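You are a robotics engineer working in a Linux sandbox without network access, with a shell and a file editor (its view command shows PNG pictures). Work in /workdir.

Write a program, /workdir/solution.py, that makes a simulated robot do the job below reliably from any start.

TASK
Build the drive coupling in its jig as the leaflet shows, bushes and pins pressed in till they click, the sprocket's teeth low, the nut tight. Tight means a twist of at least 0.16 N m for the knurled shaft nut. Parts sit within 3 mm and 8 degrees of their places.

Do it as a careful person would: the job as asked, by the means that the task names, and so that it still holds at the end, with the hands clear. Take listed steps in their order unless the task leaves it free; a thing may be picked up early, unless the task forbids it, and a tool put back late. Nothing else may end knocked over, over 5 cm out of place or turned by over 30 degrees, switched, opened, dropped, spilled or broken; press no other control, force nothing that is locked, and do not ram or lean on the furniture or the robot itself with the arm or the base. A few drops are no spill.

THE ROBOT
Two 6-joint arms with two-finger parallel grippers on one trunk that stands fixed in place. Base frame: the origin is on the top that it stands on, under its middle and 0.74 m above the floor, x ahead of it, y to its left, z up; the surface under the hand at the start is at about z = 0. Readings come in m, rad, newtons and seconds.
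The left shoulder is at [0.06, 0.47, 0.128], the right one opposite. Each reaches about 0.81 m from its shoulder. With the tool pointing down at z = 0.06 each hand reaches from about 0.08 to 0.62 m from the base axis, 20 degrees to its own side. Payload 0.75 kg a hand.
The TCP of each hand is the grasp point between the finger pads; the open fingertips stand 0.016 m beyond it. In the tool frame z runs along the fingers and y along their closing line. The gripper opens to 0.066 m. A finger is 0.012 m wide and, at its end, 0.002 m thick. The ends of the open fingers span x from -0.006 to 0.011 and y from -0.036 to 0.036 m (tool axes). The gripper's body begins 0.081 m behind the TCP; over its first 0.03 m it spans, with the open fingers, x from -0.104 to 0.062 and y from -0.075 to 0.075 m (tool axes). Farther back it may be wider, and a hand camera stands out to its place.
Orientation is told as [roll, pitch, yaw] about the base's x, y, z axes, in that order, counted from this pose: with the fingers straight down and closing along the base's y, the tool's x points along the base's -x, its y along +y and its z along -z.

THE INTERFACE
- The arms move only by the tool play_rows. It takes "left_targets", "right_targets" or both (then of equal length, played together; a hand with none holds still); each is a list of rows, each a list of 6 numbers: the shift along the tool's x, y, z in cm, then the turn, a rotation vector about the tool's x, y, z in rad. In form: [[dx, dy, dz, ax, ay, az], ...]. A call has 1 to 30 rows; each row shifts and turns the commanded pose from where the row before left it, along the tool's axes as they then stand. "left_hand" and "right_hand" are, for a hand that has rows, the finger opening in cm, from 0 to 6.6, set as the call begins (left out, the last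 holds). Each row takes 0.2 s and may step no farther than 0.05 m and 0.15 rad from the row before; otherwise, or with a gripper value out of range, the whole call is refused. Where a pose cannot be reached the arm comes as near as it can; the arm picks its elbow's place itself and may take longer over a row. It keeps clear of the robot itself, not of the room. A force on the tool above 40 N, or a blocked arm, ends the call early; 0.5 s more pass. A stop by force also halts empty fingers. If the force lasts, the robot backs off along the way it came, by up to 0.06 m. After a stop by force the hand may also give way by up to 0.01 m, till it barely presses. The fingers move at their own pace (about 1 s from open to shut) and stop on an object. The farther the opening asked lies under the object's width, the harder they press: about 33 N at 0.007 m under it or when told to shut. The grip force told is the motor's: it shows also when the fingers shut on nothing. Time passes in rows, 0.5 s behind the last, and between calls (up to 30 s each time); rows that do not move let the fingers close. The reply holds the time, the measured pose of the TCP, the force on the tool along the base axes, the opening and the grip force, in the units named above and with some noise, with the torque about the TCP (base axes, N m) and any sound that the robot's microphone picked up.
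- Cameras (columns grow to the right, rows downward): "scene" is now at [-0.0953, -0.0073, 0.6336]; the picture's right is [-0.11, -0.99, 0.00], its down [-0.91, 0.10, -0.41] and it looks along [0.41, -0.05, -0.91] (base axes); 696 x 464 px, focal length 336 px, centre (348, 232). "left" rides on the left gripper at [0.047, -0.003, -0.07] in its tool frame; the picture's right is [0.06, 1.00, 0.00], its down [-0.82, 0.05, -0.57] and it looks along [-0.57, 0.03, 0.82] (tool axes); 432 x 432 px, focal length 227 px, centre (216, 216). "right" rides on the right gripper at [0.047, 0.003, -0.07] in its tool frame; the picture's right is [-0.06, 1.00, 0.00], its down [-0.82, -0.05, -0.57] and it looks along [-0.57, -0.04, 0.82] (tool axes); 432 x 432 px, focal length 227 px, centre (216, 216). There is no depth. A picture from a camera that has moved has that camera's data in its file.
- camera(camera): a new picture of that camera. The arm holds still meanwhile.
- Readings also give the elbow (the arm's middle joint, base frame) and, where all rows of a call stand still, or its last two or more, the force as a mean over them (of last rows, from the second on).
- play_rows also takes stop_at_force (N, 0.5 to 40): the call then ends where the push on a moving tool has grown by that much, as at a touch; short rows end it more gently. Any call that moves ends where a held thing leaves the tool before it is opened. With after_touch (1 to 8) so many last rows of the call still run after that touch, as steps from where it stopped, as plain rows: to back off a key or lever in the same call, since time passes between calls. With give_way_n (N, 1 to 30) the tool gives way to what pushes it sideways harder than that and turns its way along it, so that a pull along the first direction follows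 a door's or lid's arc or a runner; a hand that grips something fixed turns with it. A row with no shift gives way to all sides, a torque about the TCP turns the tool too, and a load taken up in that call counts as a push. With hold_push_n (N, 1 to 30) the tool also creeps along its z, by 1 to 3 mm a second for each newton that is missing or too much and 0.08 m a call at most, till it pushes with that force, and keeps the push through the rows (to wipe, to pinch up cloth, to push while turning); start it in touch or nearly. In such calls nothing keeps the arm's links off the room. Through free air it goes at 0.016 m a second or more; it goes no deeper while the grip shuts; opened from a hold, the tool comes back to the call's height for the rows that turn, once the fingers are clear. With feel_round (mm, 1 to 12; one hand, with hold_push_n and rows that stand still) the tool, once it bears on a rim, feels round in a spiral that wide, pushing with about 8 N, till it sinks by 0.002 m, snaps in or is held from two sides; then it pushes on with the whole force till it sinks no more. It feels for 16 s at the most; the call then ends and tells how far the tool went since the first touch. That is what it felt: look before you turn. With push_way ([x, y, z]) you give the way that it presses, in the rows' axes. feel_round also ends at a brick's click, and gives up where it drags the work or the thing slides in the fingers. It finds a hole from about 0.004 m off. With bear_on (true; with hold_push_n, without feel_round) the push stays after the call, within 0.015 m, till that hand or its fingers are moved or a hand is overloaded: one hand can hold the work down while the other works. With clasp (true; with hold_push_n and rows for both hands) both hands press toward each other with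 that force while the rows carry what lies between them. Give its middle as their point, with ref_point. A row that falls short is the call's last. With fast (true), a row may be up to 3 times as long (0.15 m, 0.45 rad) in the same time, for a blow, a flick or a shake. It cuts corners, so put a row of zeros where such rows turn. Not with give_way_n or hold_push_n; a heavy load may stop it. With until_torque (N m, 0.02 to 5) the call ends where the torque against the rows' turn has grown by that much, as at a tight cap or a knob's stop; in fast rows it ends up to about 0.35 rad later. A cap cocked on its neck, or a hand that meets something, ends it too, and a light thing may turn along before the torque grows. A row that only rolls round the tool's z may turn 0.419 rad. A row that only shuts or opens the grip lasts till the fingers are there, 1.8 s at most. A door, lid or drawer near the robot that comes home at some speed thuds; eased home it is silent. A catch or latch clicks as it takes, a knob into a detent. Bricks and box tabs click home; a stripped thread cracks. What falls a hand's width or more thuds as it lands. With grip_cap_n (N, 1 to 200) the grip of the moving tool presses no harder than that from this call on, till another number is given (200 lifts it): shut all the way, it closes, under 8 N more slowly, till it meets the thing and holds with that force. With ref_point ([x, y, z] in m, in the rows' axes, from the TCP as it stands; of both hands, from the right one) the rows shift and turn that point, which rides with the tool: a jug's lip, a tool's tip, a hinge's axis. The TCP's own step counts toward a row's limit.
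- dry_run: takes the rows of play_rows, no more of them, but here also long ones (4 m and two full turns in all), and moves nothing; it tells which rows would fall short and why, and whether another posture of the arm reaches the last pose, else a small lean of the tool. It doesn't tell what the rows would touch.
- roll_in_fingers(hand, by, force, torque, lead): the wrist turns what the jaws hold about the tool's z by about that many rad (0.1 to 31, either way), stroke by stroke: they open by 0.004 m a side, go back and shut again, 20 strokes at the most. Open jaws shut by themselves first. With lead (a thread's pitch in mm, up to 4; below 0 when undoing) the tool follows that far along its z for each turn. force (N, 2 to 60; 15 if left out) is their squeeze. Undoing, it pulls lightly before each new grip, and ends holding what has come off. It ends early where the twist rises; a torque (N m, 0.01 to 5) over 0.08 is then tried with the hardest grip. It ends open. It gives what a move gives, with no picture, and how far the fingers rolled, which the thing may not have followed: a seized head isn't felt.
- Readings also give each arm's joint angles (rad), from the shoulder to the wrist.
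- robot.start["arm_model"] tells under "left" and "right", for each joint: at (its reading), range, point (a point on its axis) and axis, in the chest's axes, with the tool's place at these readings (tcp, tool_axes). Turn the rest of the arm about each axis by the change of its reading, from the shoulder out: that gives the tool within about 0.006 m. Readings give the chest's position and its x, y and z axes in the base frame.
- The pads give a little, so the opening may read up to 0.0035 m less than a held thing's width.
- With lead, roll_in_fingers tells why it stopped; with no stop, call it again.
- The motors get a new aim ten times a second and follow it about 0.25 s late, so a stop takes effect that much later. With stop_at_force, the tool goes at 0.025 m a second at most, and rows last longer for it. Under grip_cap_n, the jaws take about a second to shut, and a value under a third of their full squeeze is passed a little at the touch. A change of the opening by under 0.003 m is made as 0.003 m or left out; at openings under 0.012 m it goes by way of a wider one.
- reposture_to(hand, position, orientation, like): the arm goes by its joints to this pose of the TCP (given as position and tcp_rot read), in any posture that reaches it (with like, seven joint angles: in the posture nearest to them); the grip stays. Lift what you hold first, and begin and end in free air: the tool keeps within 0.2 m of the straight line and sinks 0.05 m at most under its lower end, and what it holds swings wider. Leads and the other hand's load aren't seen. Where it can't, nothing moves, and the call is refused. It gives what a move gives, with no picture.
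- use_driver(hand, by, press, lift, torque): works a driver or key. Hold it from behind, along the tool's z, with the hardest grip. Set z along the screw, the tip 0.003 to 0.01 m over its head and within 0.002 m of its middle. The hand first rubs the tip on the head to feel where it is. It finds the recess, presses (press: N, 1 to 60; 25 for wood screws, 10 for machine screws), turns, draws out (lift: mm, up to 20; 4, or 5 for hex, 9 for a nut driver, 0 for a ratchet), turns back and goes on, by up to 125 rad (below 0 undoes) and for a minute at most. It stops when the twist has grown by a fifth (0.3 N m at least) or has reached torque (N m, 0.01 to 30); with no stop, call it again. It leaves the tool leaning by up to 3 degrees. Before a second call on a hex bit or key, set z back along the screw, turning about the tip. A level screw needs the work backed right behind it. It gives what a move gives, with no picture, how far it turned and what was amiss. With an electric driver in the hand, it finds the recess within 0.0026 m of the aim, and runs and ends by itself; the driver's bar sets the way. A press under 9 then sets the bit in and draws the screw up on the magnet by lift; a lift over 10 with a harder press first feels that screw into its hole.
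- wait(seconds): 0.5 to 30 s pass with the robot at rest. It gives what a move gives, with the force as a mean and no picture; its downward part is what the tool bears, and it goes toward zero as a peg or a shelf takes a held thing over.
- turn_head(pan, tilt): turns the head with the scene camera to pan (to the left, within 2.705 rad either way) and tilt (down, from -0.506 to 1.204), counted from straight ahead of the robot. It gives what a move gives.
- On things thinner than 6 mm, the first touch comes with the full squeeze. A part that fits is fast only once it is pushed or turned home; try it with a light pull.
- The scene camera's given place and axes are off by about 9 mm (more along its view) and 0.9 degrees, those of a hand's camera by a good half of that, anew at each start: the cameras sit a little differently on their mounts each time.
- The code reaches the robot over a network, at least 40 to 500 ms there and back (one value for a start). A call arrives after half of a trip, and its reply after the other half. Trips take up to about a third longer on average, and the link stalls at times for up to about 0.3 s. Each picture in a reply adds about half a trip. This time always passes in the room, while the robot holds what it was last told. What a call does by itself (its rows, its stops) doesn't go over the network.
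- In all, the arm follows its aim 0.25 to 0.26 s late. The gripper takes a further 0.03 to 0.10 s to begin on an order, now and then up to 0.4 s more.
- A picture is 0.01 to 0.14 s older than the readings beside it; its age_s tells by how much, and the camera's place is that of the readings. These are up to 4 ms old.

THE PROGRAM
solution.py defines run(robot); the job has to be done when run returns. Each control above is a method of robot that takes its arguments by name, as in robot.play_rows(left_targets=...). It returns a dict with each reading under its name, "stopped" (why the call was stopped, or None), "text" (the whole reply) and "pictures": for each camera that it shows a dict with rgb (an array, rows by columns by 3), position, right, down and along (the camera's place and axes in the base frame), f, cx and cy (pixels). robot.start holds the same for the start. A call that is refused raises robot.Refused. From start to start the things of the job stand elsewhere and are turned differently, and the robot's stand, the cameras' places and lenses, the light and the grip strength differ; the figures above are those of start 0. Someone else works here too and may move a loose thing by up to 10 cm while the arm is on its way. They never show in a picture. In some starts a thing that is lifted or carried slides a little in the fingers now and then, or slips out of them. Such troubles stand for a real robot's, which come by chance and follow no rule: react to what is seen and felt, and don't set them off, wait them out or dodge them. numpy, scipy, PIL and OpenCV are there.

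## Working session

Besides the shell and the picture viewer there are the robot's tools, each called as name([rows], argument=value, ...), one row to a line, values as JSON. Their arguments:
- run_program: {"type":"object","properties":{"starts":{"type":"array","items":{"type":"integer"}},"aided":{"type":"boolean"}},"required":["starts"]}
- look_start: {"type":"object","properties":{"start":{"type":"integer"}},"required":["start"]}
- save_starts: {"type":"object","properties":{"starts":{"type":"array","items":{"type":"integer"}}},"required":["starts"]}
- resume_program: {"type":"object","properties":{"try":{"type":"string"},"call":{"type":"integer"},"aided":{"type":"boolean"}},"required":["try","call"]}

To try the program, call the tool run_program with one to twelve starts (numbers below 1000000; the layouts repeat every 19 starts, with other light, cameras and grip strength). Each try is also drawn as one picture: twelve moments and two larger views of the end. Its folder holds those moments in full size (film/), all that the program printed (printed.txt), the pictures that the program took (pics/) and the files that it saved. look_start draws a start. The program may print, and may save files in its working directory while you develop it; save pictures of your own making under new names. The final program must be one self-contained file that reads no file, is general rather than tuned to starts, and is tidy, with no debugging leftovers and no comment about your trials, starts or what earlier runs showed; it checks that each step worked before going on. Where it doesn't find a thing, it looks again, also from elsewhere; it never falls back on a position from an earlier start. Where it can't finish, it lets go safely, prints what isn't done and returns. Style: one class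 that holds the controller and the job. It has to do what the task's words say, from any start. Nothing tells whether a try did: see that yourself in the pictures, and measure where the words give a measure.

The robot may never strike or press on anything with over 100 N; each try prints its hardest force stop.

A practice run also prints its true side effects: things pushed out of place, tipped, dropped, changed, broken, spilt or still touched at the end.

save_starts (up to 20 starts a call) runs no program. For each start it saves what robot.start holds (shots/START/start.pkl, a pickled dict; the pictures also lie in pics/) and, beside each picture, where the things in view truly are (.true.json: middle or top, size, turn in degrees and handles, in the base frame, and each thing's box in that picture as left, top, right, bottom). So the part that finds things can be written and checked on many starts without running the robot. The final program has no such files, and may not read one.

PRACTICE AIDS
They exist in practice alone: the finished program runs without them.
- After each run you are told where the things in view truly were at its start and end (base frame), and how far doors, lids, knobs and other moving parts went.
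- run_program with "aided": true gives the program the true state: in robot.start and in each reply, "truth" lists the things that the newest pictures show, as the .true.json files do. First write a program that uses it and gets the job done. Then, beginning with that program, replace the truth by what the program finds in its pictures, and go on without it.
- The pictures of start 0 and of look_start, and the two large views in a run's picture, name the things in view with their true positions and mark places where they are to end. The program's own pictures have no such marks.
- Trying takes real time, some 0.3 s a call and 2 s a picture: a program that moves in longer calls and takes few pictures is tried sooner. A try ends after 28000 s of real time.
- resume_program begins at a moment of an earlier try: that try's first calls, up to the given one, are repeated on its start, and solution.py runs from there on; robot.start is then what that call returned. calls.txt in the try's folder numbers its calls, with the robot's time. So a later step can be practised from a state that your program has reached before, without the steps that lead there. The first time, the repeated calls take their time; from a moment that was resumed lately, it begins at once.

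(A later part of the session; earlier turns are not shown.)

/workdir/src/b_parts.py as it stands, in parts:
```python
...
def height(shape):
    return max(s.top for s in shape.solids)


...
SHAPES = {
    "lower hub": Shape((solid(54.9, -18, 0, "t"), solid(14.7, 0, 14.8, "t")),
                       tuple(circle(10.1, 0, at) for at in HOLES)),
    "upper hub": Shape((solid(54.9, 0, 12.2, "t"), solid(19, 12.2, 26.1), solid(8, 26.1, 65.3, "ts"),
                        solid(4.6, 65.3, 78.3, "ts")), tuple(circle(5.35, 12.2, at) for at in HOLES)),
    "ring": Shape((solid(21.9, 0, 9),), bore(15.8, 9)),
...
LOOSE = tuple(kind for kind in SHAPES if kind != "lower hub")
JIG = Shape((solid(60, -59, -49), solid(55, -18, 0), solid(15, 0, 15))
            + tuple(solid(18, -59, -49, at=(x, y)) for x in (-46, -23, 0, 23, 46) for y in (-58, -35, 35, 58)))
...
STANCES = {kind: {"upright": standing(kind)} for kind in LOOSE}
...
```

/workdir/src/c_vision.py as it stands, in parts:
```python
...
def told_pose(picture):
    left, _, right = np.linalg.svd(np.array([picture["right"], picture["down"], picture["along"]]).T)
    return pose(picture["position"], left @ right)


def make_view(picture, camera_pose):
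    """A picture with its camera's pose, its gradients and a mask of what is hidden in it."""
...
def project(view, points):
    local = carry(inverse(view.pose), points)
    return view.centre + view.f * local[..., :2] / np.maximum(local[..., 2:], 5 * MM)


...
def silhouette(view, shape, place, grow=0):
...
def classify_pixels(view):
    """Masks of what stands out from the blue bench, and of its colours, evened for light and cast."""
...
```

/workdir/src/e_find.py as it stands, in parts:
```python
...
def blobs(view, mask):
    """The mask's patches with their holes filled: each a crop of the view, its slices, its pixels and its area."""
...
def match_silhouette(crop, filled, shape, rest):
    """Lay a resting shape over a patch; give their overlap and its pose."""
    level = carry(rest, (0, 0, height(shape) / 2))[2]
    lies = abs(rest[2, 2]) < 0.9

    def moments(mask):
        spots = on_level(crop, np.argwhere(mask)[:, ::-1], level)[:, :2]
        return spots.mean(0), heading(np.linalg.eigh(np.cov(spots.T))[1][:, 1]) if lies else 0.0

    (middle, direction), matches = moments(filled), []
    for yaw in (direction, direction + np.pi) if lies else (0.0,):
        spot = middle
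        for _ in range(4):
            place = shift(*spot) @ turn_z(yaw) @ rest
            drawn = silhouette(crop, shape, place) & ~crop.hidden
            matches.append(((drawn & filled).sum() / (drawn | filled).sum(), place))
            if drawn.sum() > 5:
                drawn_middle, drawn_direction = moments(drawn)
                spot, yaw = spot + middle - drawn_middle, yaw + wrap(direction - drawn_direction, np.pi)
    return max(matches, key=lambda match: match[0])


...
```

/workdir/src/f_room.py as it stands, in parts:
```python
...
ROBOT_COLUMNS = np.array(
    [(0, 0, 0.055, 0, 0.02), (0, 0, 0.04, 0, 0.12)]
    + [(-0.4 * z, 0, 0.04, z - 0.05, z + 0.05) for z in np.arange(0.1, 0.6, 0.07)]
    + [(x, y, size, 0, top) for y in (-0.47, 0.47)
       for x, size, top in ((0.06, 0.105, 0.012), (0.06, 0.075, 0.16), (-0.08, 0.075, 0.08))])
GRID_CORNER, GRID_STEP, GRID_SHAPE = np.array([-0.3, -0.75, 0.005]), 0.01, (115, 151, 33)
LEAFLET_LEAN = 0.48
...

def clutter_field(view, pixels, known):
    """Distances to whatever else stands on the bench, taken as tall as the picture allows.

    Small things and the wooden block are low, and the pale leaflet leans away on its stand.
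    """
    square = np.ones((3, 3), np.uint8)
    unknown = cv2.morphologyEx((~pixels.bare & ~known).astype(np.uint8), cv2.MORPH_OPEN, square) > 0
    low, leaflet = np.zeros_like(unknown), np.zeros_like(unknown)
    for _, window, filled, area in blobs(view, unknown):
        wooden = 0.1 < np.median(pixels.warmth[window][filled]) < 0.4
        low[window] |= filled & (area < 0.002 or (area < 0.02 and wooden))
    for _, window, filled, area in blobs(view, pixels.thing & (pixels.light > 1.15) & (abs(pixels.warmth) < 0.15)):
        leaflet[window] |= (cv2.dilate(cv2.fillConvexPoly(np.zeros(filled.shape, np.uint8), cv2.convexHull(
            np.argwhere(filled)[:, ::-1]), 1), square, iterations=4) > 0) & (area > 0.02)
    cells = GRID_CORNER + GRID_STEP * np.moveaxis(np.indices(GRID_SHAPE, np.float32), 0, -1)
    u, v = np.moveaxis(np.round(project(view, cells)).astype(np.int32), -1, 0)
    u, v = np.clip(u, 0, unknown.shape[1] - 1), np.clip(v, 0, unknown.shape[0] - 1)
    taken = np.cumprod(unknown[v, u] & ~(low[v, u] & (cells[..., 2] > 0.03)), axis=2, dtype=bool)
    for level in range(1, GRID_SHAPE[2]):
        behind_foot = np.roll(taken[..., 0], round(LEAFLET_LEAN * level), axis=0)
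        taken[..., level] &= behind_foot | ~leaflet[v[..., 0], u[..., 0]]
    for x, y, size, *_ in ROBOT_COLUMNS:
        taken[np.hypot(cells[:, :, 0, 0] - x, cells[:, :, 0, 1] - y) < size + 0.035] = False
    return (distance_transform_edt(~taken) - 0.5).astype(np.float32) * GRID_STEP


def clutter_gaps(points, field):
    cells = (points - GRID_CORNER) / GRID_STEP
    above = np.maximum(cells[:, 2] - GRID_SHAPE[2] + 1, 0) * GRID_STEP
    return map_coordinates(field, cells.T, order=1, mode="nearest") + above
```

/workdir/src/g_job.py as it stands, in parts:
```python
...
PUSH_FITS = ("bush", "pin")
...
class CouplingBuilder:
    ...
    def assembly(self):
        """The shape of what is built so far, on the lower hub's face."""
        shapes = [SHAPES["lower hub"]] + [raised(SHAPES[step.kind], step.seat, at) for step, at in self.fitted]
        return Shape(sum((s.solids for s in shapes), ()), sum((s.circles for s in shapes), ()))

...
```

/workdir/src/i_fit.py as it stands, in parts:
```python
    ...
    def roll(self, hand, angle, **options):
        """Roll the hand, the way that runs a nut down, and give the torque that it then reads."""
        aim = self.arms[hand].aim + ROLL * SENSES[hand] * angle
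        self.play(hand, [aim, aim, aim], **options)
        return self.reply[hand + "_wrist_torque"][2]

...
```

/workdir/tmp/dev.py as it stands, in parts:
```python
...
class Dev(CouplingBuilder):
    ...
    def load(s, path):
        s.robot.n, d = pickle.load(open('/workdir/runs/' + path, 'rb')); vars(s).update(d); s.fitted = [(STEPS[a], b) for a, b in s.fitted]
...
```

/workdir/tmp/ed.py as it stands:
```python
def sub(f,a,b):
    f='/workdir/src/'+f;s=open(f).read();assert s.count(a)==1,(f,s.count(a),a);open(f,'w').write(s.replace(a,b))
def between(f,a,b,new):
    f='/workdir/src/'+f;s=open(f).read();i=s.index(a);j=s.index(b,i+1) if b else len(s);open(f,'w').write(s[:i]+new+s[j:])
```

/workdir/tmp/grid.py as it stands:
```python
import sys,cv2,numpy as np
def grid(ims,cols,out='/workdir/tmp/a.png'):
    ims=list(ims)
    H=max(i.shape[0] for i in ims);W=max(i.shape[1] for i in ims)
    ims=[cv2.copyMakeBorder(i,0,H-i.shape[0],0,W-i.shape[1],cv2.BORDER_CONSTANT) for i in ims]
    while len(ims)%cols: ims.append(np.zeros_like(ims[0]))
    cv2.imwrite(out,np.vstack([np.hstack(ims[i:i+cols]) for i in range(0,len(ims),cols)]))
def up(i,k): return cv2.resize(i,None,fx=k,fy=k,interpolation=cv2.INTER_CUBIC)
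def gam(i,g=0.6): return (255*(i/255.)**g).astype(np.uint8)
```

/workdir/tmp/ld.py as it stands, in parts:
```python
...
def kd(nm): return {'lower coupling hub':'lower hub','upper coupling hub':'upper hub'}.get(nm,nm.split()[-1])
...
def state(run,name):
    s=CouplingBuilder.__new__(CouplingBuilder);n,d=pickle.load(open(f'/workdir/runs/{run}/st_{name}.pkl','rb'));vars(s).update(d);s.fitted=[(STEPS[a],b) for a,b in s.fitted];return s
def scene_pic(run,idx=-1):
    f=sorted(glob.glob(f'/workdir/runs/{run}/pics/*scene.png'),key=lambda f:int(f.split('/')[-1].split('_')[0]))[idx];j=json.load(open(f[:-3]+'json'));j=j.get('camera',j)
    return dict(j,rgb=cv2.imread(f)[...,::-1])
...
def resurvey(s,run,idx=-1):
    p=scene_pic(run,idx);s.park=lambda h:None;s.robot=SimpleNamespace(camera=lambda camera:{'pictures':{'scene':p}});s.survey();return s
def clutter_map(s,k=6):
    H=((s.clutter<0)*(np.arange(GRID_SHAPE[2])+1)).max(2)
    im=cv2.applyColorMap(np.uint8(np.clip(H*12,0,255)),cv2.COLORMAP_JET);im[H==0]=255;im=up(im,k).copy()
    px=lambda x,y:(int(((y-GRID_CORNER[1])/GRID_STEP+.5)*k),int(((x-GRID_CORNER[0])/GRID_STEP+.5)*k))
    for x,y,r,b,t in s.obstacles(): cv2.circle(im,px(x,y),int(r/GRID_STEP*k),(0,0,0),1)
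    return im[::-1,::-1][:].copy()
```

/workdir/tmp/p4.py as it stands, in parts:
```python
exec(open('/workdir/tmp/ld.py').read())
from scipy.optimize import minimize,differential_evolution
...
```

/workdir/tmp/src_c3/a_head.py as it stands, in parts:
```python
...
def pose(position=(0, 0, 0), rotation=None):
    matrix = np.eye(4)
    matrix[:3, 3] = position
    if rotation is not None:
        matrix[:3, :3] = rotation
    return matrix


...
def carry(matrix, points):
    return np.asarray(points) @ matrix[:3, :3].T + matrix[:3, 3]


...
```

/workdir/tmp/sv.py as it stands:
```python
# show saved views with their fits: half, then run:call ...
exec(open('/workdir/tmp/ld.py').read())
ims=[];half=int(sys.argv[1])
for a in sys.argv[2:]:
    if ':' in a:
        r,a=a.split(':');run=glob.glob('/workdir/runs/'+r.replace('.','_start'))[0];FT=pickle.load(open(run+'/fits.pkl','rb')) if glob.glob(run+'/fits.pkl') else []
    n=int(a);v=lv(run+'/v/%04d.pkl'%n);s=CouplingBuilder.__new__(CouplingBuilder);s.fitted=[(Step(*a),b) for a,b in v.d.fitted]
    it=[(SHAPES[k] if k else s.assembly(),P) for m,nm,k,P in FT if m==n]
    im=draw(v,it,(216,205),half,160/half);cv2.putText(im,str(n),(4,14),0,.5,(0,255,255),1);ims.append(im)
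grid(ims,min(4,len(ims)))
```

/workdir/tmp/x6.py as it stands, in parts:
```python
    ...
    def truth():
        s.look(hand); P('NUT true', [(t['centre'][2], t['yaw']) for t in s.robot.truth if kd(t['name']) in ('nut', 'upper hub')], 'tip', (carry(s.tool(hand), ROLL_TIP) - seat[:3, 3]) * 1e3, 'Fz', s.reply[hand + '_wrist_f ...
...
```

View /workdir/tmp/a.png

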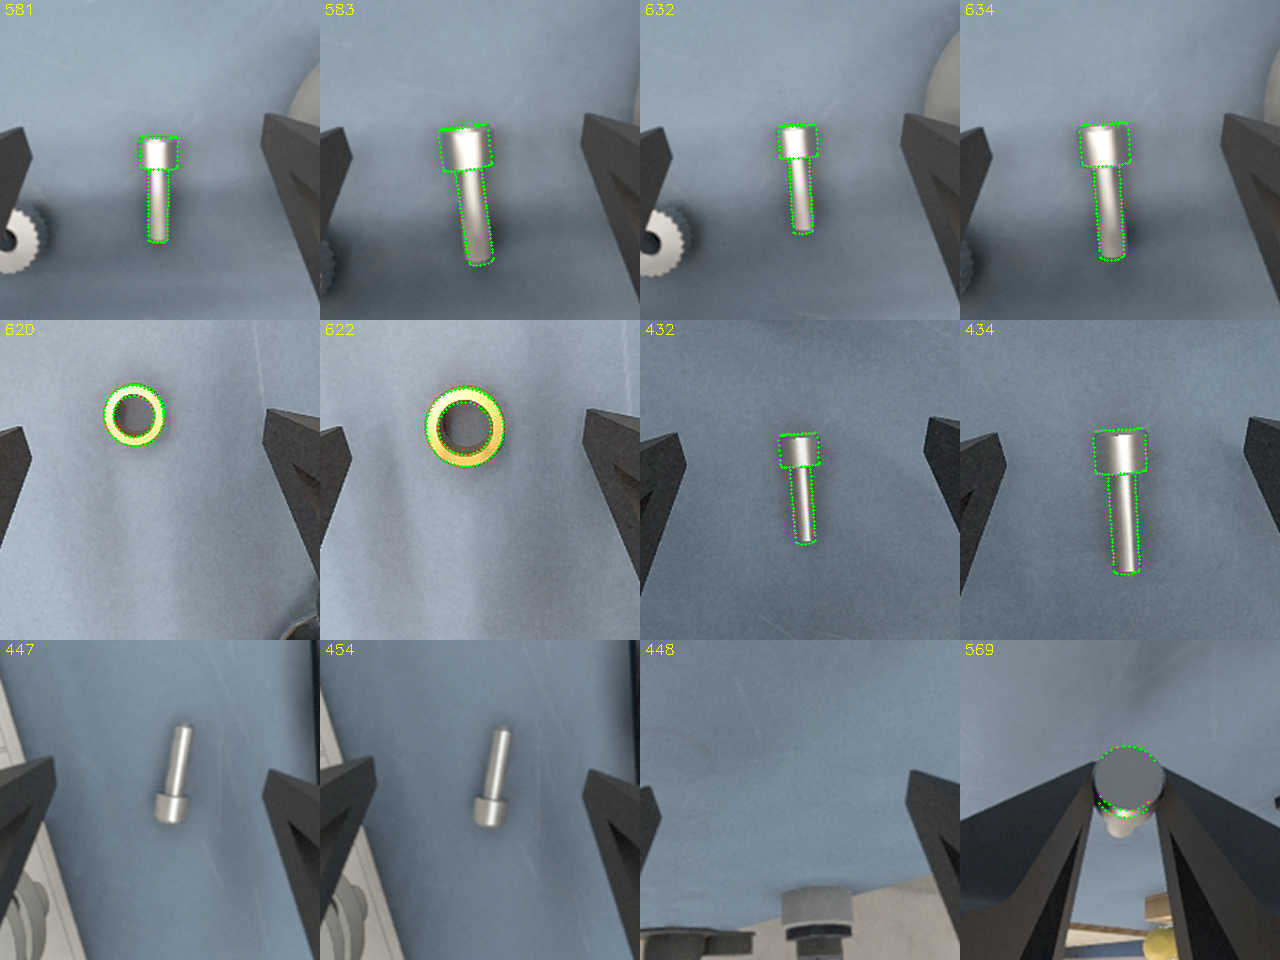

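```bash
cd /workdir && grep -v "stops so far: ., the hardest at .. N *$" runs/026_start3/out.txt | sed -n '/PUT BACK 627/,/SEARCH pin 793/p' | sed 's/  */ /g' | cut -c1-330; sed -n '674,694p' runs/026_start3/calls.txt | tr '\n' ';'; python3 tmp/sv.py 130 026.3:$(ls runs/026_start3/v | sed 's/.pkl//; s/^0*//' | awk '$1>645 && $1<697' | tr '\n' ' ')
```

```text
 PUT BACK 627
 held 629 q 0.88 [-6.2 -0.9 -5.4 0.2 -9.7 1.4]
## pin left cost 0.9 lean 30 [ 0.11 -0.13] ov 0.81 cpu 0.2
 measure 639 q 0.68 [-4.6 5.3 -0. 1.2]
 measure 641 q 0.57 [ 0.2 -1.3 0.1 0.3]
 grip 649 0.0156 33.1 tip z 4.3
 held 651 q 0.66 [-0.1 1.1 -1.8 -0.1 -0.4 -1.6]
 held 654 q 0.74 [ 0.2 -0.3 -0.3 0. 0.6 0.9]
 hub 656 q 0.84 [ 0.5 0.5 -0.1 -0.4 0.1 0.4]
 feel 666 10 (-0.6 0.5 1.9 F-1) (0.5 -0.4 -1.8 F1) (-0.2 -0.2 -4.4 F1) (0.7 0.2 -7.7 F1) w 0.0156 lean 0.3
 sink 674 8 (-0.0 -0.4 4.5 F6) (0.1 -0.7 4.4 F8) (0.3 -1.0 4.4 F10) (0.4 -1.1 4.2 F10) w 0.0156 lean 0.9
 hub 678 q 0.80 [ 0.2 0.3 -0.4 -0.3 0.1 -1.4]
 inspect 678 q 0.97 rise 2.3 [ 0.3 0.2 1.7 -0.2 0.5 -0. ]
 [681 play_rows] heard: pop stops so far: 1, the hardest at 56 N stopped in row 1 (right hand): the force on the tool passed its limit at 56 N (the readings are from after the stop); the commanded pose is now the measured one
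 press 682 ['pop']
the right arm was stopped: stopped in row 1 (right hand): the force on the tool passed its limit at 56 N (the readings are from after the stop); the commanded pose is now the measured one
 hub 689 q 0.46 [ 0.9 1.7 2.1 -0.2 0.1 -1.5]
 inspect 689 q 0.47 rise 0.8 [ 0.3 0.3 0.8 -1.3 1.6 0. ]
 [691 play_rows] heard: pop stops so far: 2, the hardest at 56 N stopped in row 1 (right hand): the force on the tool passed its limit at 52 N (the readings are from after the stop); the commanded pose is now the measured one
 press 692 ['pop', 'pop']
the right arm was stopped: stopped in row 1 (right hand): the force on the tool passed its limit at 52 N (the readings are from after the stop); the commanded pose is now the measured one
 SEARCH pin 697 734 [array([ 0.51, -0.29])]
## pin right cost 3.2 lean 30 [ 0.51 -0.29] ov 0.79 cpu 3.3
 measure 738 q 0.72 [-2. 1.4 0.1 -3.2]
 measure 740 q 0.55 [ 1.3 1.1 0.1 -0.7]
 grip 747 0.0156 33.4 tip z 4.1
 held 749 q 0.65 [-0.2 -0.6 -1.4 0. -0.5 1.2]
 held 752 q 0.63 [-0.9 0.8 -0.1 -0.1 0.3 -1.3]
 hub 754 q 0.68 [-0.1 1. -0.3 0.4 0.7 -2.7]
 feel 765 11 (-0.0 -0.2 -0.8 F4) (1.3 0.6 -2.6 F3) (0.1 -0.2 -4.3 F3) (-0.1 -0.2 -6.4 F2) w 0.0156 lean 0.3
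 sink 773 8 (0.0 0.2 3.7 F4) (0.5 0.6 3.6 F8) (1.1 1.8 3.3 F13) (1.3 2.2 3.3 F10) w 0.0156 lean 1.1
 hub 777 q 0.60 [-0.4 1. -0.4 0.5 0.5 2.7]
 inspect 777 q 0.97 rise 1.6 [-0.5 1. 0.7 0.7 0.5 -0. ]
 press 791 7:(1 0.9 F3) 14:(1 -0.8 F16) 0:(1 -0.4 F-1) ['snap']
== 09 call 791
 SEARCH pin 793 843 []
674 1454.8 s play_rows;675 1455.8 s reposture_to;676 1457.2 s play_rows;677 1458.9 s play_rows;678 1459.4 s camera;679 1465.5 s play_rows;680 1474.1 s play_rows;681 1475.8 s play_rows;682 1476.8 s reposture_to;683 1478.0 s reposture_to;684 1479.3 s play_rows;685 1481.1 s play_rows;686 1486.0 s play_rows;687 1486.4 s camera;688 1492.5 s play_rows;689 1492.9 s camera;690 1499.5 s play_rows;691 1500.9 s play_rows;692 1502.0 s reposture_to;693 1503.1 s reposture_to;694 1504.4 s play_rows;
```

View /workdir/tmp/a.png

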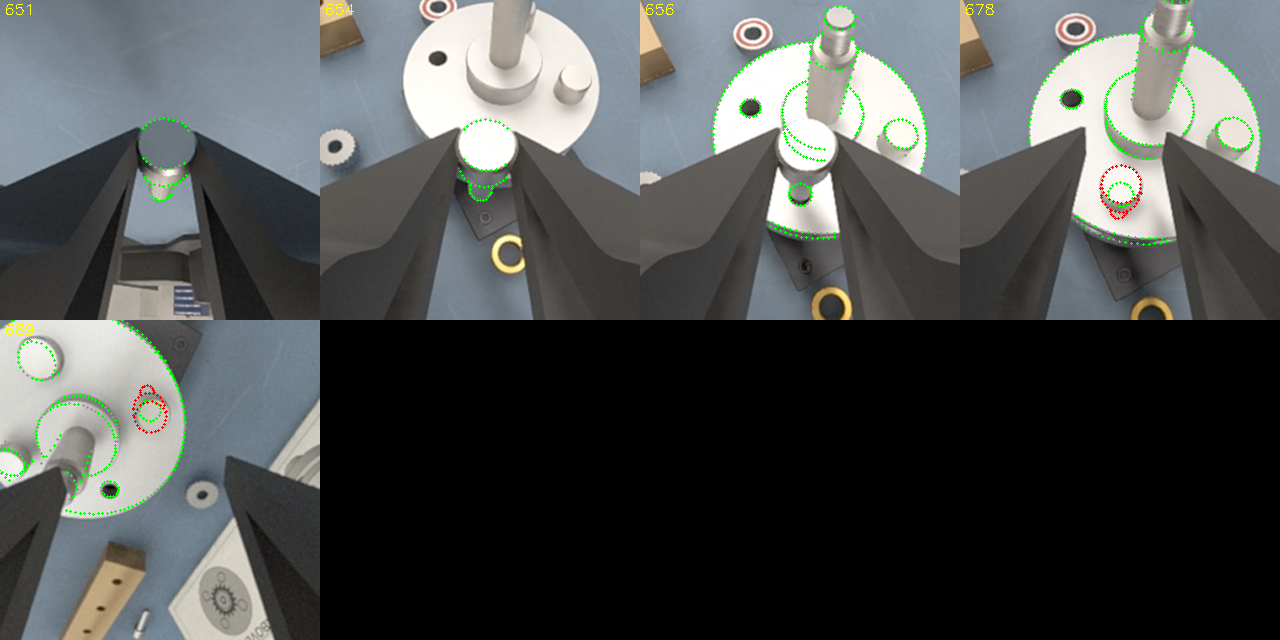

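```bash
cd /workdir && cp -r src tmp/src_c4 && cat tmp/ed.py && python3 - <<'E'
s=open('/workdir/src/f_room.py').read()
a=s.index('def clutter_field');b=s.index('def clutter_gaps')
s=s[:a]+'''def clutter_field(view, pixels, known):
    """Distances to whatever else stands on the bench, taken as tall as the picture allows.

    Small things and the wooden block are low, and the pale leaflet leans away on its stand.
    """
    square = np.ones((3, 3), np.uint8)

    def patches(mask, least, most, grow):
        chosen = np.zeros(mask.shape, np.uint8)
        for _, window, filled, area in blobs(view, cv2.morphologyEx(mask.astype(np.uint8), cv2.MORPH_OPEN, square)):
            if least < area < most:
                cv2.fillConvexPoly(chosen[window], cv2.convexHull(np.argwhere(filled)[:, ::-1]), 1)
        return cv2.dilate(chosen, square, iterations=grow) > 0

    unknown = cv2.morphologyEx((~pixels.bare & ~known).astype(np.uint8), cv2.MORPH_OPEN, square) > 0
    leaflet = patches(pixels.thing & (pixels.light > 1.15) & (abs(pixels.warmth) < 0.15), 0.02, np.inf, 3)
    low = patches(pixels.thing & ~leaflet & (pixels.warmth > 0.13) & (pixels.ruddy < 0.25), 0.006, 0.02, 3)
    low |= patches(unknown & ~low & ~leaflet, 0, 0.002, 1)
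    cells = GRID_CORNER + GRID_STEP * np.moveaxis(np.indices(GRID_SHAPE, np.float32), 0, -1)
    u, v = np.moveaxis(np.round(project(view, cells)).astype(np.int32), -1, 0)
    u, v = np.clip(u, 0, unknown.shape[1] - 1), np.clip(v, 0, unknown.shape[0] - 1)
    taken = np.cumprod(unknown[v, u], axis=2, dtype=bool)
    behind_leaflet = leaflet[v[..., 0], u[..., 0]] & taken[..., 0]
    taken[low[v[..., 0], u[..., 0]] & ~behind_leaflet, 3:] = False
    for level in range(1, GRID_SHAPE[2]):
        taken[..., level] &= np.roll(behind_leaflet, round(LEAFLET_LEAN * level), axis=0) | ~behind_leaflet
    for x, y, size, *_ in ROBOT_COLUMNS:
        taken[np.hypot(cells[:, :, 0, 0] - x, cells[:, :, 0, 1] - y) < size + 0.035] = False
    return (distance_transform_edt(~taken) - 0.5).astype(np.float32) * GRID_STEP


'''+s[b:]
s=s.replace("((0.06, 0.105, 0.012), (0.06, 0.075, 0.16), (-0.08, 0.075, 0.08))","((0.06, 0.112, 0.085), (0.06, 0.075, 0.16), (-0.09, 0.075, 0.09))")
open('/workdir/src/f_room.py','w').write(s)
E
cat >> tmp/ld.py <<'E'
def layout(k):
    "a builder after the first survey of layout k, and the true things"
    run=(glob.glob('/workdir/runs/027_start%d'%k)+glob.glob('/workdir/runs/027_start%d'%(k+19))+glob.glob('/workdir/runs/026_start%d'%k)+glob.glob('/workdir/runs/024_start%d'%k))[0].split('/')[-1]
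    s=state(run,'00' if run.startswith('027') else '01');s.fitted=[];s.parts=[];s.misses=[];resurvey(s,run,2 if len(glob.glob(f'/workdir/runs/{run}/pics/*scene.png'))>2 and not run.startswith('027') else -1)
    T=pickle.load(open(f'/workdir/runs/{run}/truth.pkl','rb')) if run.startswith('027') else None
    return s,run,T
E
cat > tmp/p1.py <<'E'
exec(open('/workdir/tmp/ld.py').read())
ims=[]
import collections
for k in range(19):
    s,run,T=layout(k);c=collections.Counter(p.kind for p in s.parts)
    print(k,run,{n:c[n]-(4 if n in PUSH_FITS else 1) for n in LOOSE if c[n]!=(4 if n in PUSH_FITS else 1)},end='; ')
    im=clutter_map(s,3)[20:290,50:400].copy();cv2.putText(im,str(k),(150,20),0,.7,(255,255,255),2);ims.append(im)
grid(ims,4)
E
ls runs/026_start3/pics | grep scene.png | head -4; python3 tmp/p1.py
```

```text
def sub(f,a,b):
    f='/workdir/src/'+f;s=open(f).read();assert s.count(a)==1,(f,s.count(a),a);open(f,'w').write(s.replace(a,b))
def between(f,a,b,new):
    f='/workdir/src/'+f;s=open(f).read();i=s.index(a);j=s.index(b,i+1) if b else len(s);open(f,'w').write(s[:i]+new+s[j:])
000_scene.png
010_scene.png
063_scene.png
106_scene.png
0 027_start19 {'bearing': 1, 'collar': -1}; 1 027_start20 {'bush': -1}; 2 027_start21 {'bush': -1}; 3 026_start3 {'bush': -2, 'pin': -1}; 4 026_start4 {}; 5 024_start5 {}; 6 026_start6 {}; 7 026_start7 {'collar': -1}; 8 026_start8 {}; 9 026_start9 {'bearing': 1, 'collar': -1}; 10 026_start10 {'pin': -2}; 11 026_start11 {}; 12 027_start12 {}; 13 027_start13 {}; 14 027_start14 {'collar': -1}; 15 027_start15 {}; 16 027_start16 {}; 17 027_start17 {}; 18 027_start18 {}; 
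```

View /workdir/tmp/a.png

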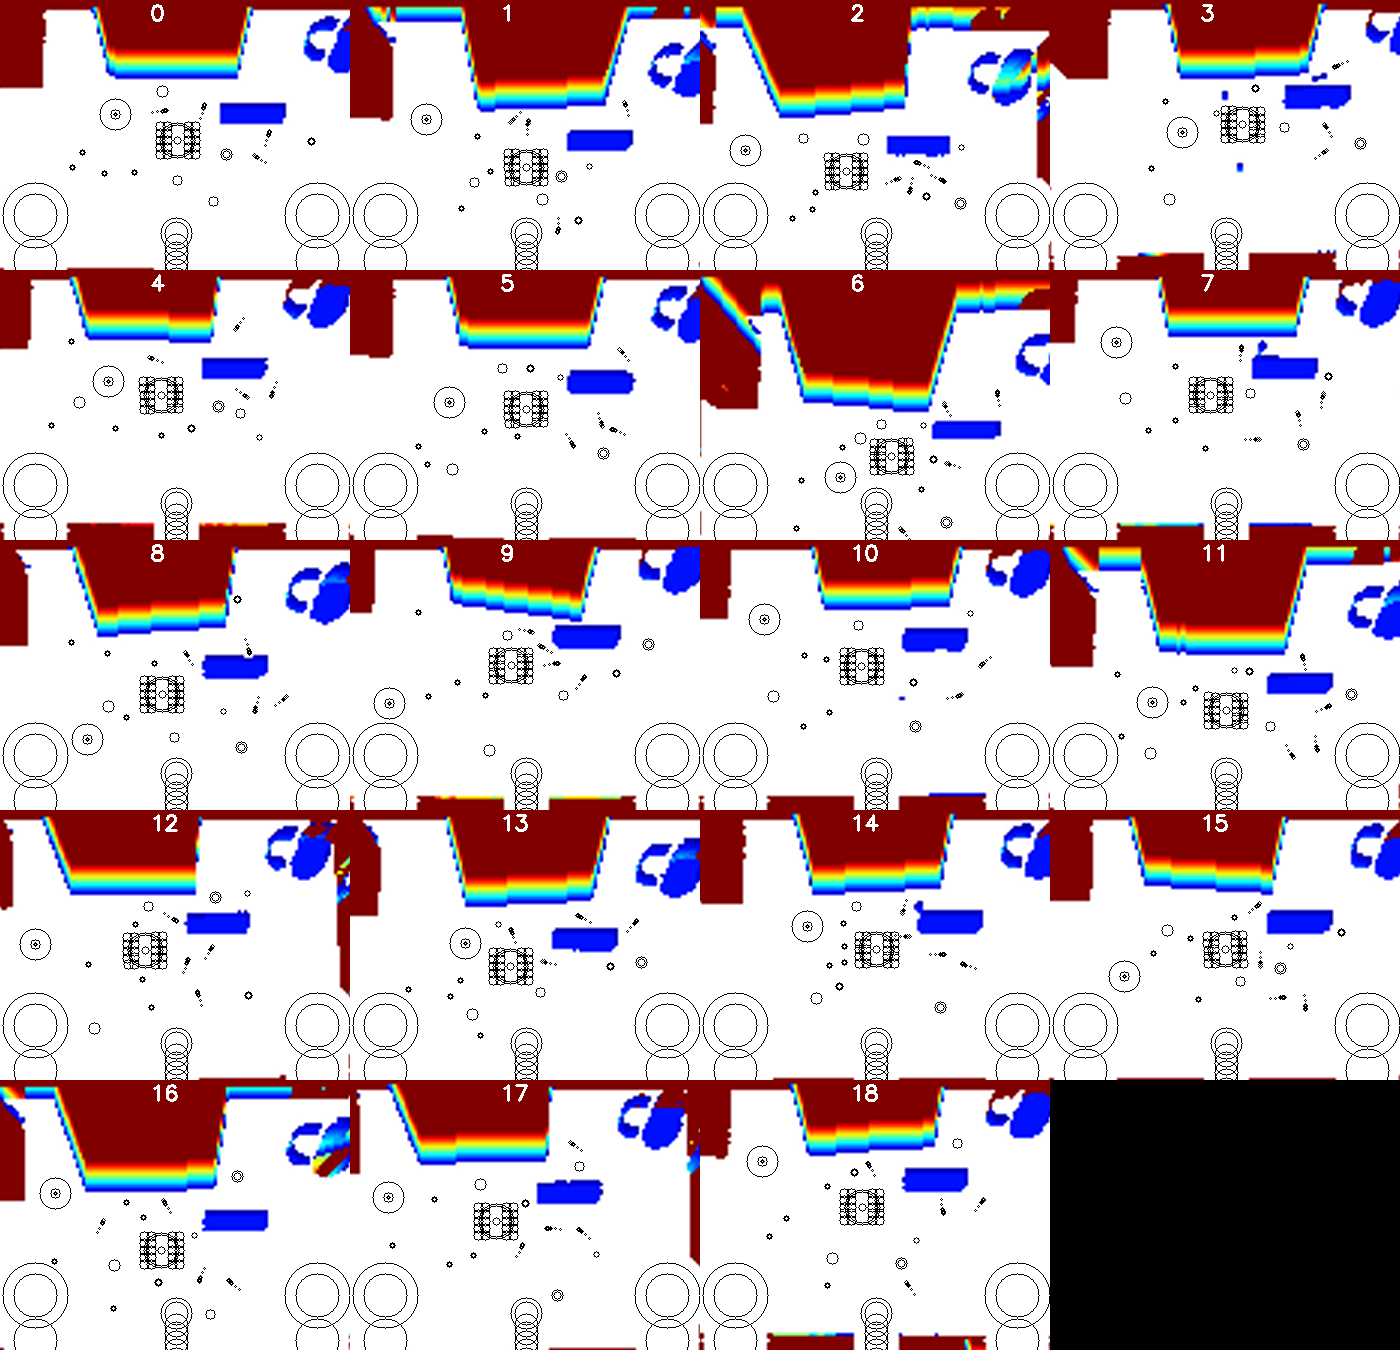

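```bash
cd /workdir && cat > tmp/p5.py <<'E'
exec(open('/workdir/tmp/ld.py').read())
ims=[]
for k in range(19):
    s,run,T=layout(k);p=scene_pic(run,2 if not run.startswith('027') else -1);v=make_view(p,s.scene_error@told_pose(p));px=classify_pixels(v)
    def at(pt):
        u,w=project(v,np.array(pt)).round().astype(int);sl=np.s_[max(w-2,0):w+3,u-4:u+5];return [round(float(np.median(a[sl])),2) for a in (px.light,px.warmth,px.ruddy)]
    h=s.hub[:3,3]
    print(k,'top',at((h[0]+.095,h[1]-.24,.03)),'front',at((h[0]+.058,h[1]-.24,.015)),'ear',at((h[0]+.29,h[1]-.545,.06)))
    if k in (0,9,1,2,3,10):
        im=p['rgb'][...,::-1].copy();im=up(im,2).copy()
        for g in s.parts:
            c=(project(v,g.pose[:3,3])*2).astype(int);cv2.putText(im,'%s %.2f'%(g.kind[:4],g.overlap),(int(c[0])+12,int(c[1])),0,.45,(255,255,255),1)
        ims.append(im[200:650,300:1000])
grid(ims,2)
E
python3 tmp/p5.py
```

```text
0 top [1.22, 0.25, 0.1] front [0.73, 0.29, 0.11] ear [0.5, 0.1, 0.04]
1 top [1.24, 0.28, 0.11] front [0.55, 0.23, 0.09] ear [0.69, 0.08, 0.03]
2 top [1.3, 0.25, 0.1] front [0.64, 0.27, 0.09] ear [0.31, 0.07, 0.03]
3 top [1.34, 0.3, 0.11] front [0.69, 0.21, 0.1] ear [1.53, 0.32, 0.06]
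4 top [1.25, 0.21, 0.08] front [0.63, 0.27, 0.11] ear [0.44, 0.08, 0.04]
5 top [1.23, 0.29, 0.11] front [0.68, 0.27, 0.1] ear [0.61, 0.1, 0.04]
6 top [1.25, 0.29, 0.11] front [0.57, 0.21, 0.09] ear [0.66, 0.22, 0.05]
7 top [1.29, 0.29, 0.11] front [0.62, 0.28, 0.11] ear [0.64, 0.14, 0.06]
8 top [1.25, 0.3, 0.12] front [0.59, 0.23, 0.09] ear [1.65, 0.31, 0.06]
9 top [1.25, 0.3, 0.11] front [0.59, 0.21, 0.09] ear [1.93, 0.37, 0.05]
10 top [1.23, 0.25, 0.1] front [0.52, 0.23, 0.09] ear [1.53, 0.27, 0.04]
11 top [1.3, 0.32, 0.12] front [0.58, 0.26, 0.1] ear [1.64, 0.34, 0.07]
12 top [1.3, 0.31, 0.12] front [0.66, 0.21, 0.09] ear [0.94, 0.26, 0.06]
13 top [1.36, 0.26, 0.09] front [0.5, 0.24, 0.09] ear [0.72, 0.1, 0.03]
14 top [1.23, 0.29, 0.11] front [0.65, 0.24, 0.1] ear [1.59, 0.3, 0.06]
15 top [1.15, 0.3, 0.11] front [0.64, 0.26, 0.1] ear [1.62, 0.32, 0.06]
16 top [1.2, 0.31, 0.12] front [0.7, 0.09, 0.04] ear [1.84, 0.42, 0.07]
17 top [1.24, 0.31, 0.12] front [0.62, 0.17, 0.07] ear [1.75, 0.34, 0.07]
18 top [1.25, 0.26, 0.11] front [0.61, 0.28, 0.1] ear [0.57, 0.11, 0.04]
```

View /workdir/tmp/a.png

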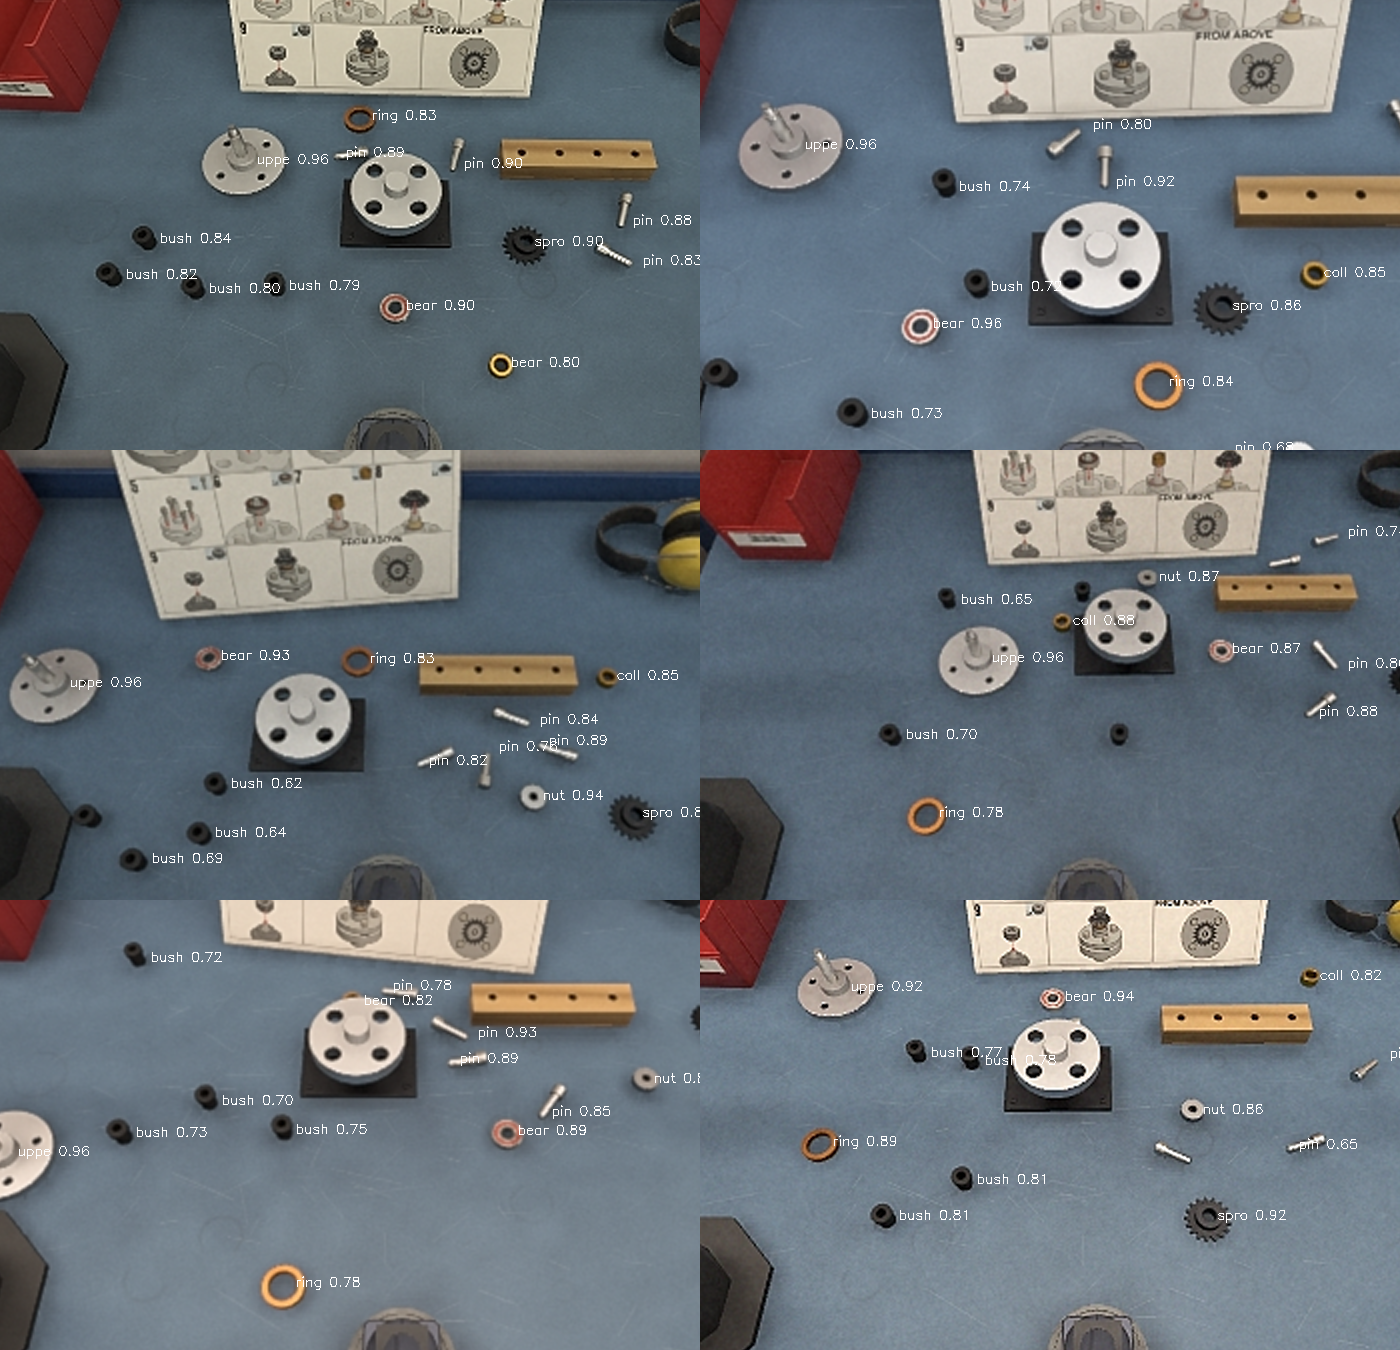

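```bash
cd /workdir && cat > tmp/e1.py <<'E'
exec(open('/workdir/tmp/ed.py').read())
between('f_room.py','def clutter_field','def clutter_gaps','''def clutter_field(view, pixels, known):
    """Distances to whatever else stands on the bench, taken as tall as the picture allows.

    Small things and the wooden block are low, and the pale leaflet leans away on its stand.
    """
    square = np.ones((3, 3), np.uint8)
    cells = GRID_CORNER + GRID_STEP * np.moveaxis(np.indices(GRID_SHAPE, np.float32), 0, -1)
    u, v = np.moveaxis(np.round(project(view, cells)).astype(np.int32), -1, 0)
    u, v = np.clip(u, 0, known.shape[1] - 1), np.clip(v, 0, known.shape[0] - 1)

    def patches(mask, least, most, grow):
        chosen = np.zeros(mask.shape, np.uint8)
        for _, window, filled, area in blobs(view, cv2.morphologyEx(mask.astype(np.uint8), cv2.MORPH_OPEN, square)):
            if least < area < most:
                cv2.fillConvexPoly(chosen[window], cv2.convexHull(np.argwhere(filled)[:, ::-1]), 1)
        return cv2.dilate(chosen, square, iterations=grow) > 0

    wooden = pixels.thing & (pixels.warmth > 0.13) & (0.28 * pixels.warmth < pixels.ruddy) & (pixels.ruddy < 0.2)
    unknown = ~pixels.bare & ~known & ~patches(wooden, 0.006, 0.02, 4)
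    unknown = cv2.morphologyEx(unknown.astype(np.uint8), cv2.MORPH_OPEN, square) > 0
    pale = patches(pixels.thing & (pixels.light > 1.15) & (abs(pixels.warmth) < 0.15), 0.02, np.inf, 3)
    taken = np.cumprod(unknown[v, u], axis=2, dtype=bool)
    taken[patches(unknown, 0, 0.002, 1)[v, u][..., 0], 2:] = False
    leaflet = (pale & unknown)[v, u][..., 0]
    for level in range(1, GRID_SHAPE[2]):
        taken[..., level] &= np.roll(leaflet, round(LEAFLET_LEAN * level), axis=0) | ~leaflet
    taken[patches(wooden, 0.006, 0.02, 1)[v, u][..., :3].all(2), :3] = True
    for x, y, size, *_ in ROBOT_COLUMNS:
        taken[np.hypot(cells[:, :, 0, 0] - x, cells[:, :, 0, 1] - y) < size + 0.035] = False
    return (distance_transform_edt(~taken) - 0.5).astype(np.float32) * GRID_STEP


''')
sub('e_find.py','''            drawn = silhouette(crop, shape, place) & ~crop.hidden
            matches.append(((drawn & filled).sum() / (drawn | filled).sum(), place))
''','''            blurred, drawn = (silhouette(crop, shape, place, grow) & ~crop.hidden for grow in (1, 0))
            matches += [((mask & filled).sum() / (mask | filled).sum(), place) for mask in (blurred, drawn)]
''')
E
python3 tmp/e1.py; cat >> tmp/ld.py <<'E'
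def truth_of(run):
    T={}
    if glob.glob(f'/workdir/runs/{run}/truth.pkl'): L=[pickle.load(open(f'/workdir/runs/{run}/truth.pkl','rb'))]
    else: L=[pickle.load(open(f,'rb'))['truth'] for f in sorted(glob.glob(f'/workdir/runs/{run}/v/*.pkl'))[:12]]
    for l in L:
        for t in l: T[(t['name'],round(t['centre'][0],2),round(t['centre'][1],2))]=t
    return [t for t in T.values()]
E
cat > tmp/p1.py <<'E'
exec(open('/workdir/tmp/ld.py').read())
ims=[]
import collections
for k in range(19):
    s,run,T=layout(k);c=collections.Counter(p.kind for p in s.parts);T=truth_of(run)
    print(k,{n:c[n]-(4 if n in PUSH_FITS else 1) for n in LOOSE if c[n]!=(4 if n in PUSH_FITS else 1)},'%.2f'%min(p.overlap for p in s.parts),len([t for t in T if kd(t['name']) in LOOSE]),end='; ')
    im=clutter_map(s,3)[20:290,50:400].copy();cv2.putText(im,str(k),(150,20),0,.7,(255,255,255),2)
    h=s.hub[:3,3];px=lambda x,y:(int(151*3-1-((y-GRID_CORNER[1])/GRID_STEP+.5)*3)-50,int(115*3-1-((x-GRID_CORNER[0])/GRID_STEP+.5)*3)-20)
    cv2.rectangle(im,px(h[0]+.058,h[1]-.14),px(h[0]+.102,h[1]-.34),(0,255,255),1)
    if k%2: ims.append(im)
grid(ims,3)
E
python3 tmp/p1.py
```

```text
0 {} 0.79 14; 1 {'bush': -1} 0.68 14; 2 {'bush': -1} 0.62 14; 3 {'bush': -2, 'pin': -1} 0.65 14; 4 {} 0.64 14; 5 {} 0.68 14; 6 {} 0.73 14; 7 {'collar': -1} 0.77 14; 8 {} 0.71 14; 9 {'bearing': 1, 'collar': -1} 0.70 14; 10 {'pin': -2} 0.63 14; 11 {} 0.81 14; 12 {} 0.69 14; 13 {} 0.75 14; 14 {'collar': -1} 0.71 14; 15 {} 0.74 14; 16 {} 0.74 14; 17 {} 0.72 14; 18 {} 0.63 14; 
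```

View /workdir/tmp/a.png

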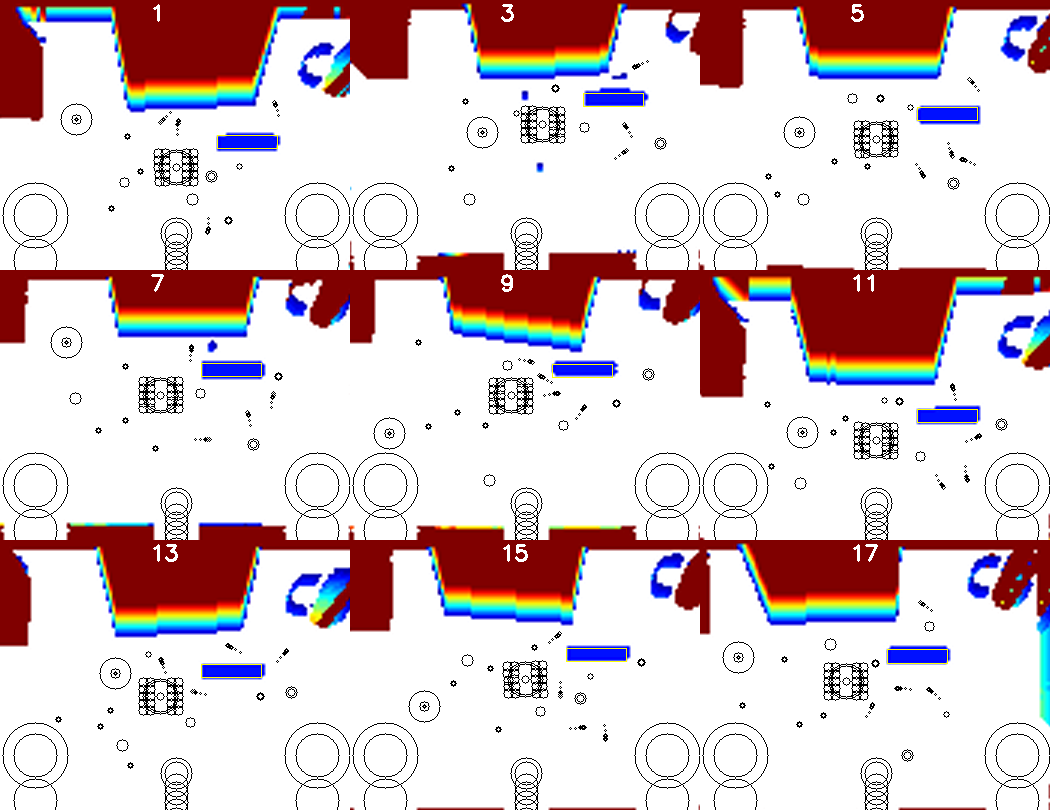

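```bash
cd /workdir && cat > tmp/p6.py <<'E'
exec(open('/workdir/tmp/ld.py').read())
for k in range(19):
    s,run,_=layout(k);T=truth_of(run);p=scene_pic(run,2 if not run.startswith('027') else -1);v=make_view(p,s.scene_error@told_pose(p))
    v.hidden = silhouette(v, JIG, s.hub, 1) | silhouette(v, s.assembly(), s.hub, 2);px=classify_pixels(v)
    closed = cv2.morphologyEx(px.thing.astype(np.uint8), cv2.MORPH_CLOSE, np.ones((3, 3), np.uint8));B=list(blobs(v,closed))
    for t in T:
        kind=kd(t['name'])
        if kind not in LOOSE: continue
        m=[g for g in s.parts if g.kind==kind and np.hypot(*(carry(g.pose,(0,0,height(SHAPES[kind])/2))[:2]-t['centre'][:2]))<.035]
        if m and m[0].overlap>.67: continue
        c=project(v,np.array(t['centre']))
        crop,w,f,area=min(B,key=lambda b:np.hypot(*(np.argwhere(b[2])[:,::-1]+(b[1][1].start,b[1][0].start)-c).T).min())
        own=f&px.thing[w];looks=[round(float(np.percentile(i[w][own],sh)),2) for i,sh in ((px.light,60),(px.warmth,60),(px.ruddy,90))]
        print(k,kind,t['centre'][:2],'area %.0f'%(area*1e6),'px',f.sum(),looks,'ov %.2f'%match_silhouette(crop,f,SHAPES[kind],list(STANCES[kind].values())[0])[0] if area<.01 else '')
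E
python3 tmp/p6.py
```

```text
1 bush [0.109, 0.35] area 303075 px 79670 [0.7, 0.03, 0.46] 
2 bush [0.079, 0.213] area 377 px 77 [0.42, -0.02, 0.01] ov 0.64
2 bush [0.099, 0.344] area 42862 px 12280 [0.58, -0.0, 0.01] 
2 bush [0.139, 0.203] area 381 px 70 [0.41, -0.03, -0.0] ov 0.62
3 bush [0.212, -0.039] area 366 px 53 [0.41, -0.05, 0.0] ov 0.61
3 bush [0.448, 0.008] area 387 px 43 [0.34, -0.06, 0.01] ov 0.58
3 pin [0.509, -0.305] area 13268 px 1536 [1.33, 0.27, 0.12] 
3 bush [0.437, 0.207] area 438 px 51 [0.37, -0.07, 0.02] ov 0.65
4 pin [0.599, -0.21] area 303 px 54 [1.21, -0.02, 0.01] ov 0.64
7 collar [0.512, -0.115] area 13269 px 1875 [1.28, 0.28, 0.12] 
9 collar [0.45, 0.062] area 255 px 37 [1.05, 0.07, 0.07] ov 0.82
10 pin [0.37, -0.358] area 317 px 49 [1.16, -0.02, 0.0] ov 0.63
10 pin [0.256, -0.259] area 402 px 68 [1.39, -0.06, -0.01] ov 0.65
10 pin [0.244, -0.095] area 368 px 60 [1.62, -0.07, -0.03] ov 0.60
10 pin [0.447, 0.044] area 977 px 123 [1.3, 0.06, 0.11] ov 0.55
14 collar [0.447, -0.142] area 13218 px 1732 [1.24, 0.27, 0.12] 
18 bush [0.093, 0.163] area 368 px 73 [0.41, -0.03, -0.0] ov 0.64
18 bush [0.318, 0.305] area 433 px 66 [0.37, -0.04, 0.01] ov 0.66
18 bush [0.425, 0.165] area 417 px 54 [0.36, -0.05, -0.0] ov 0.63
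18 bush [0.255, 0.361] area 437 px 74 [0.36, -0.03, 0.01] ov 0.67
```

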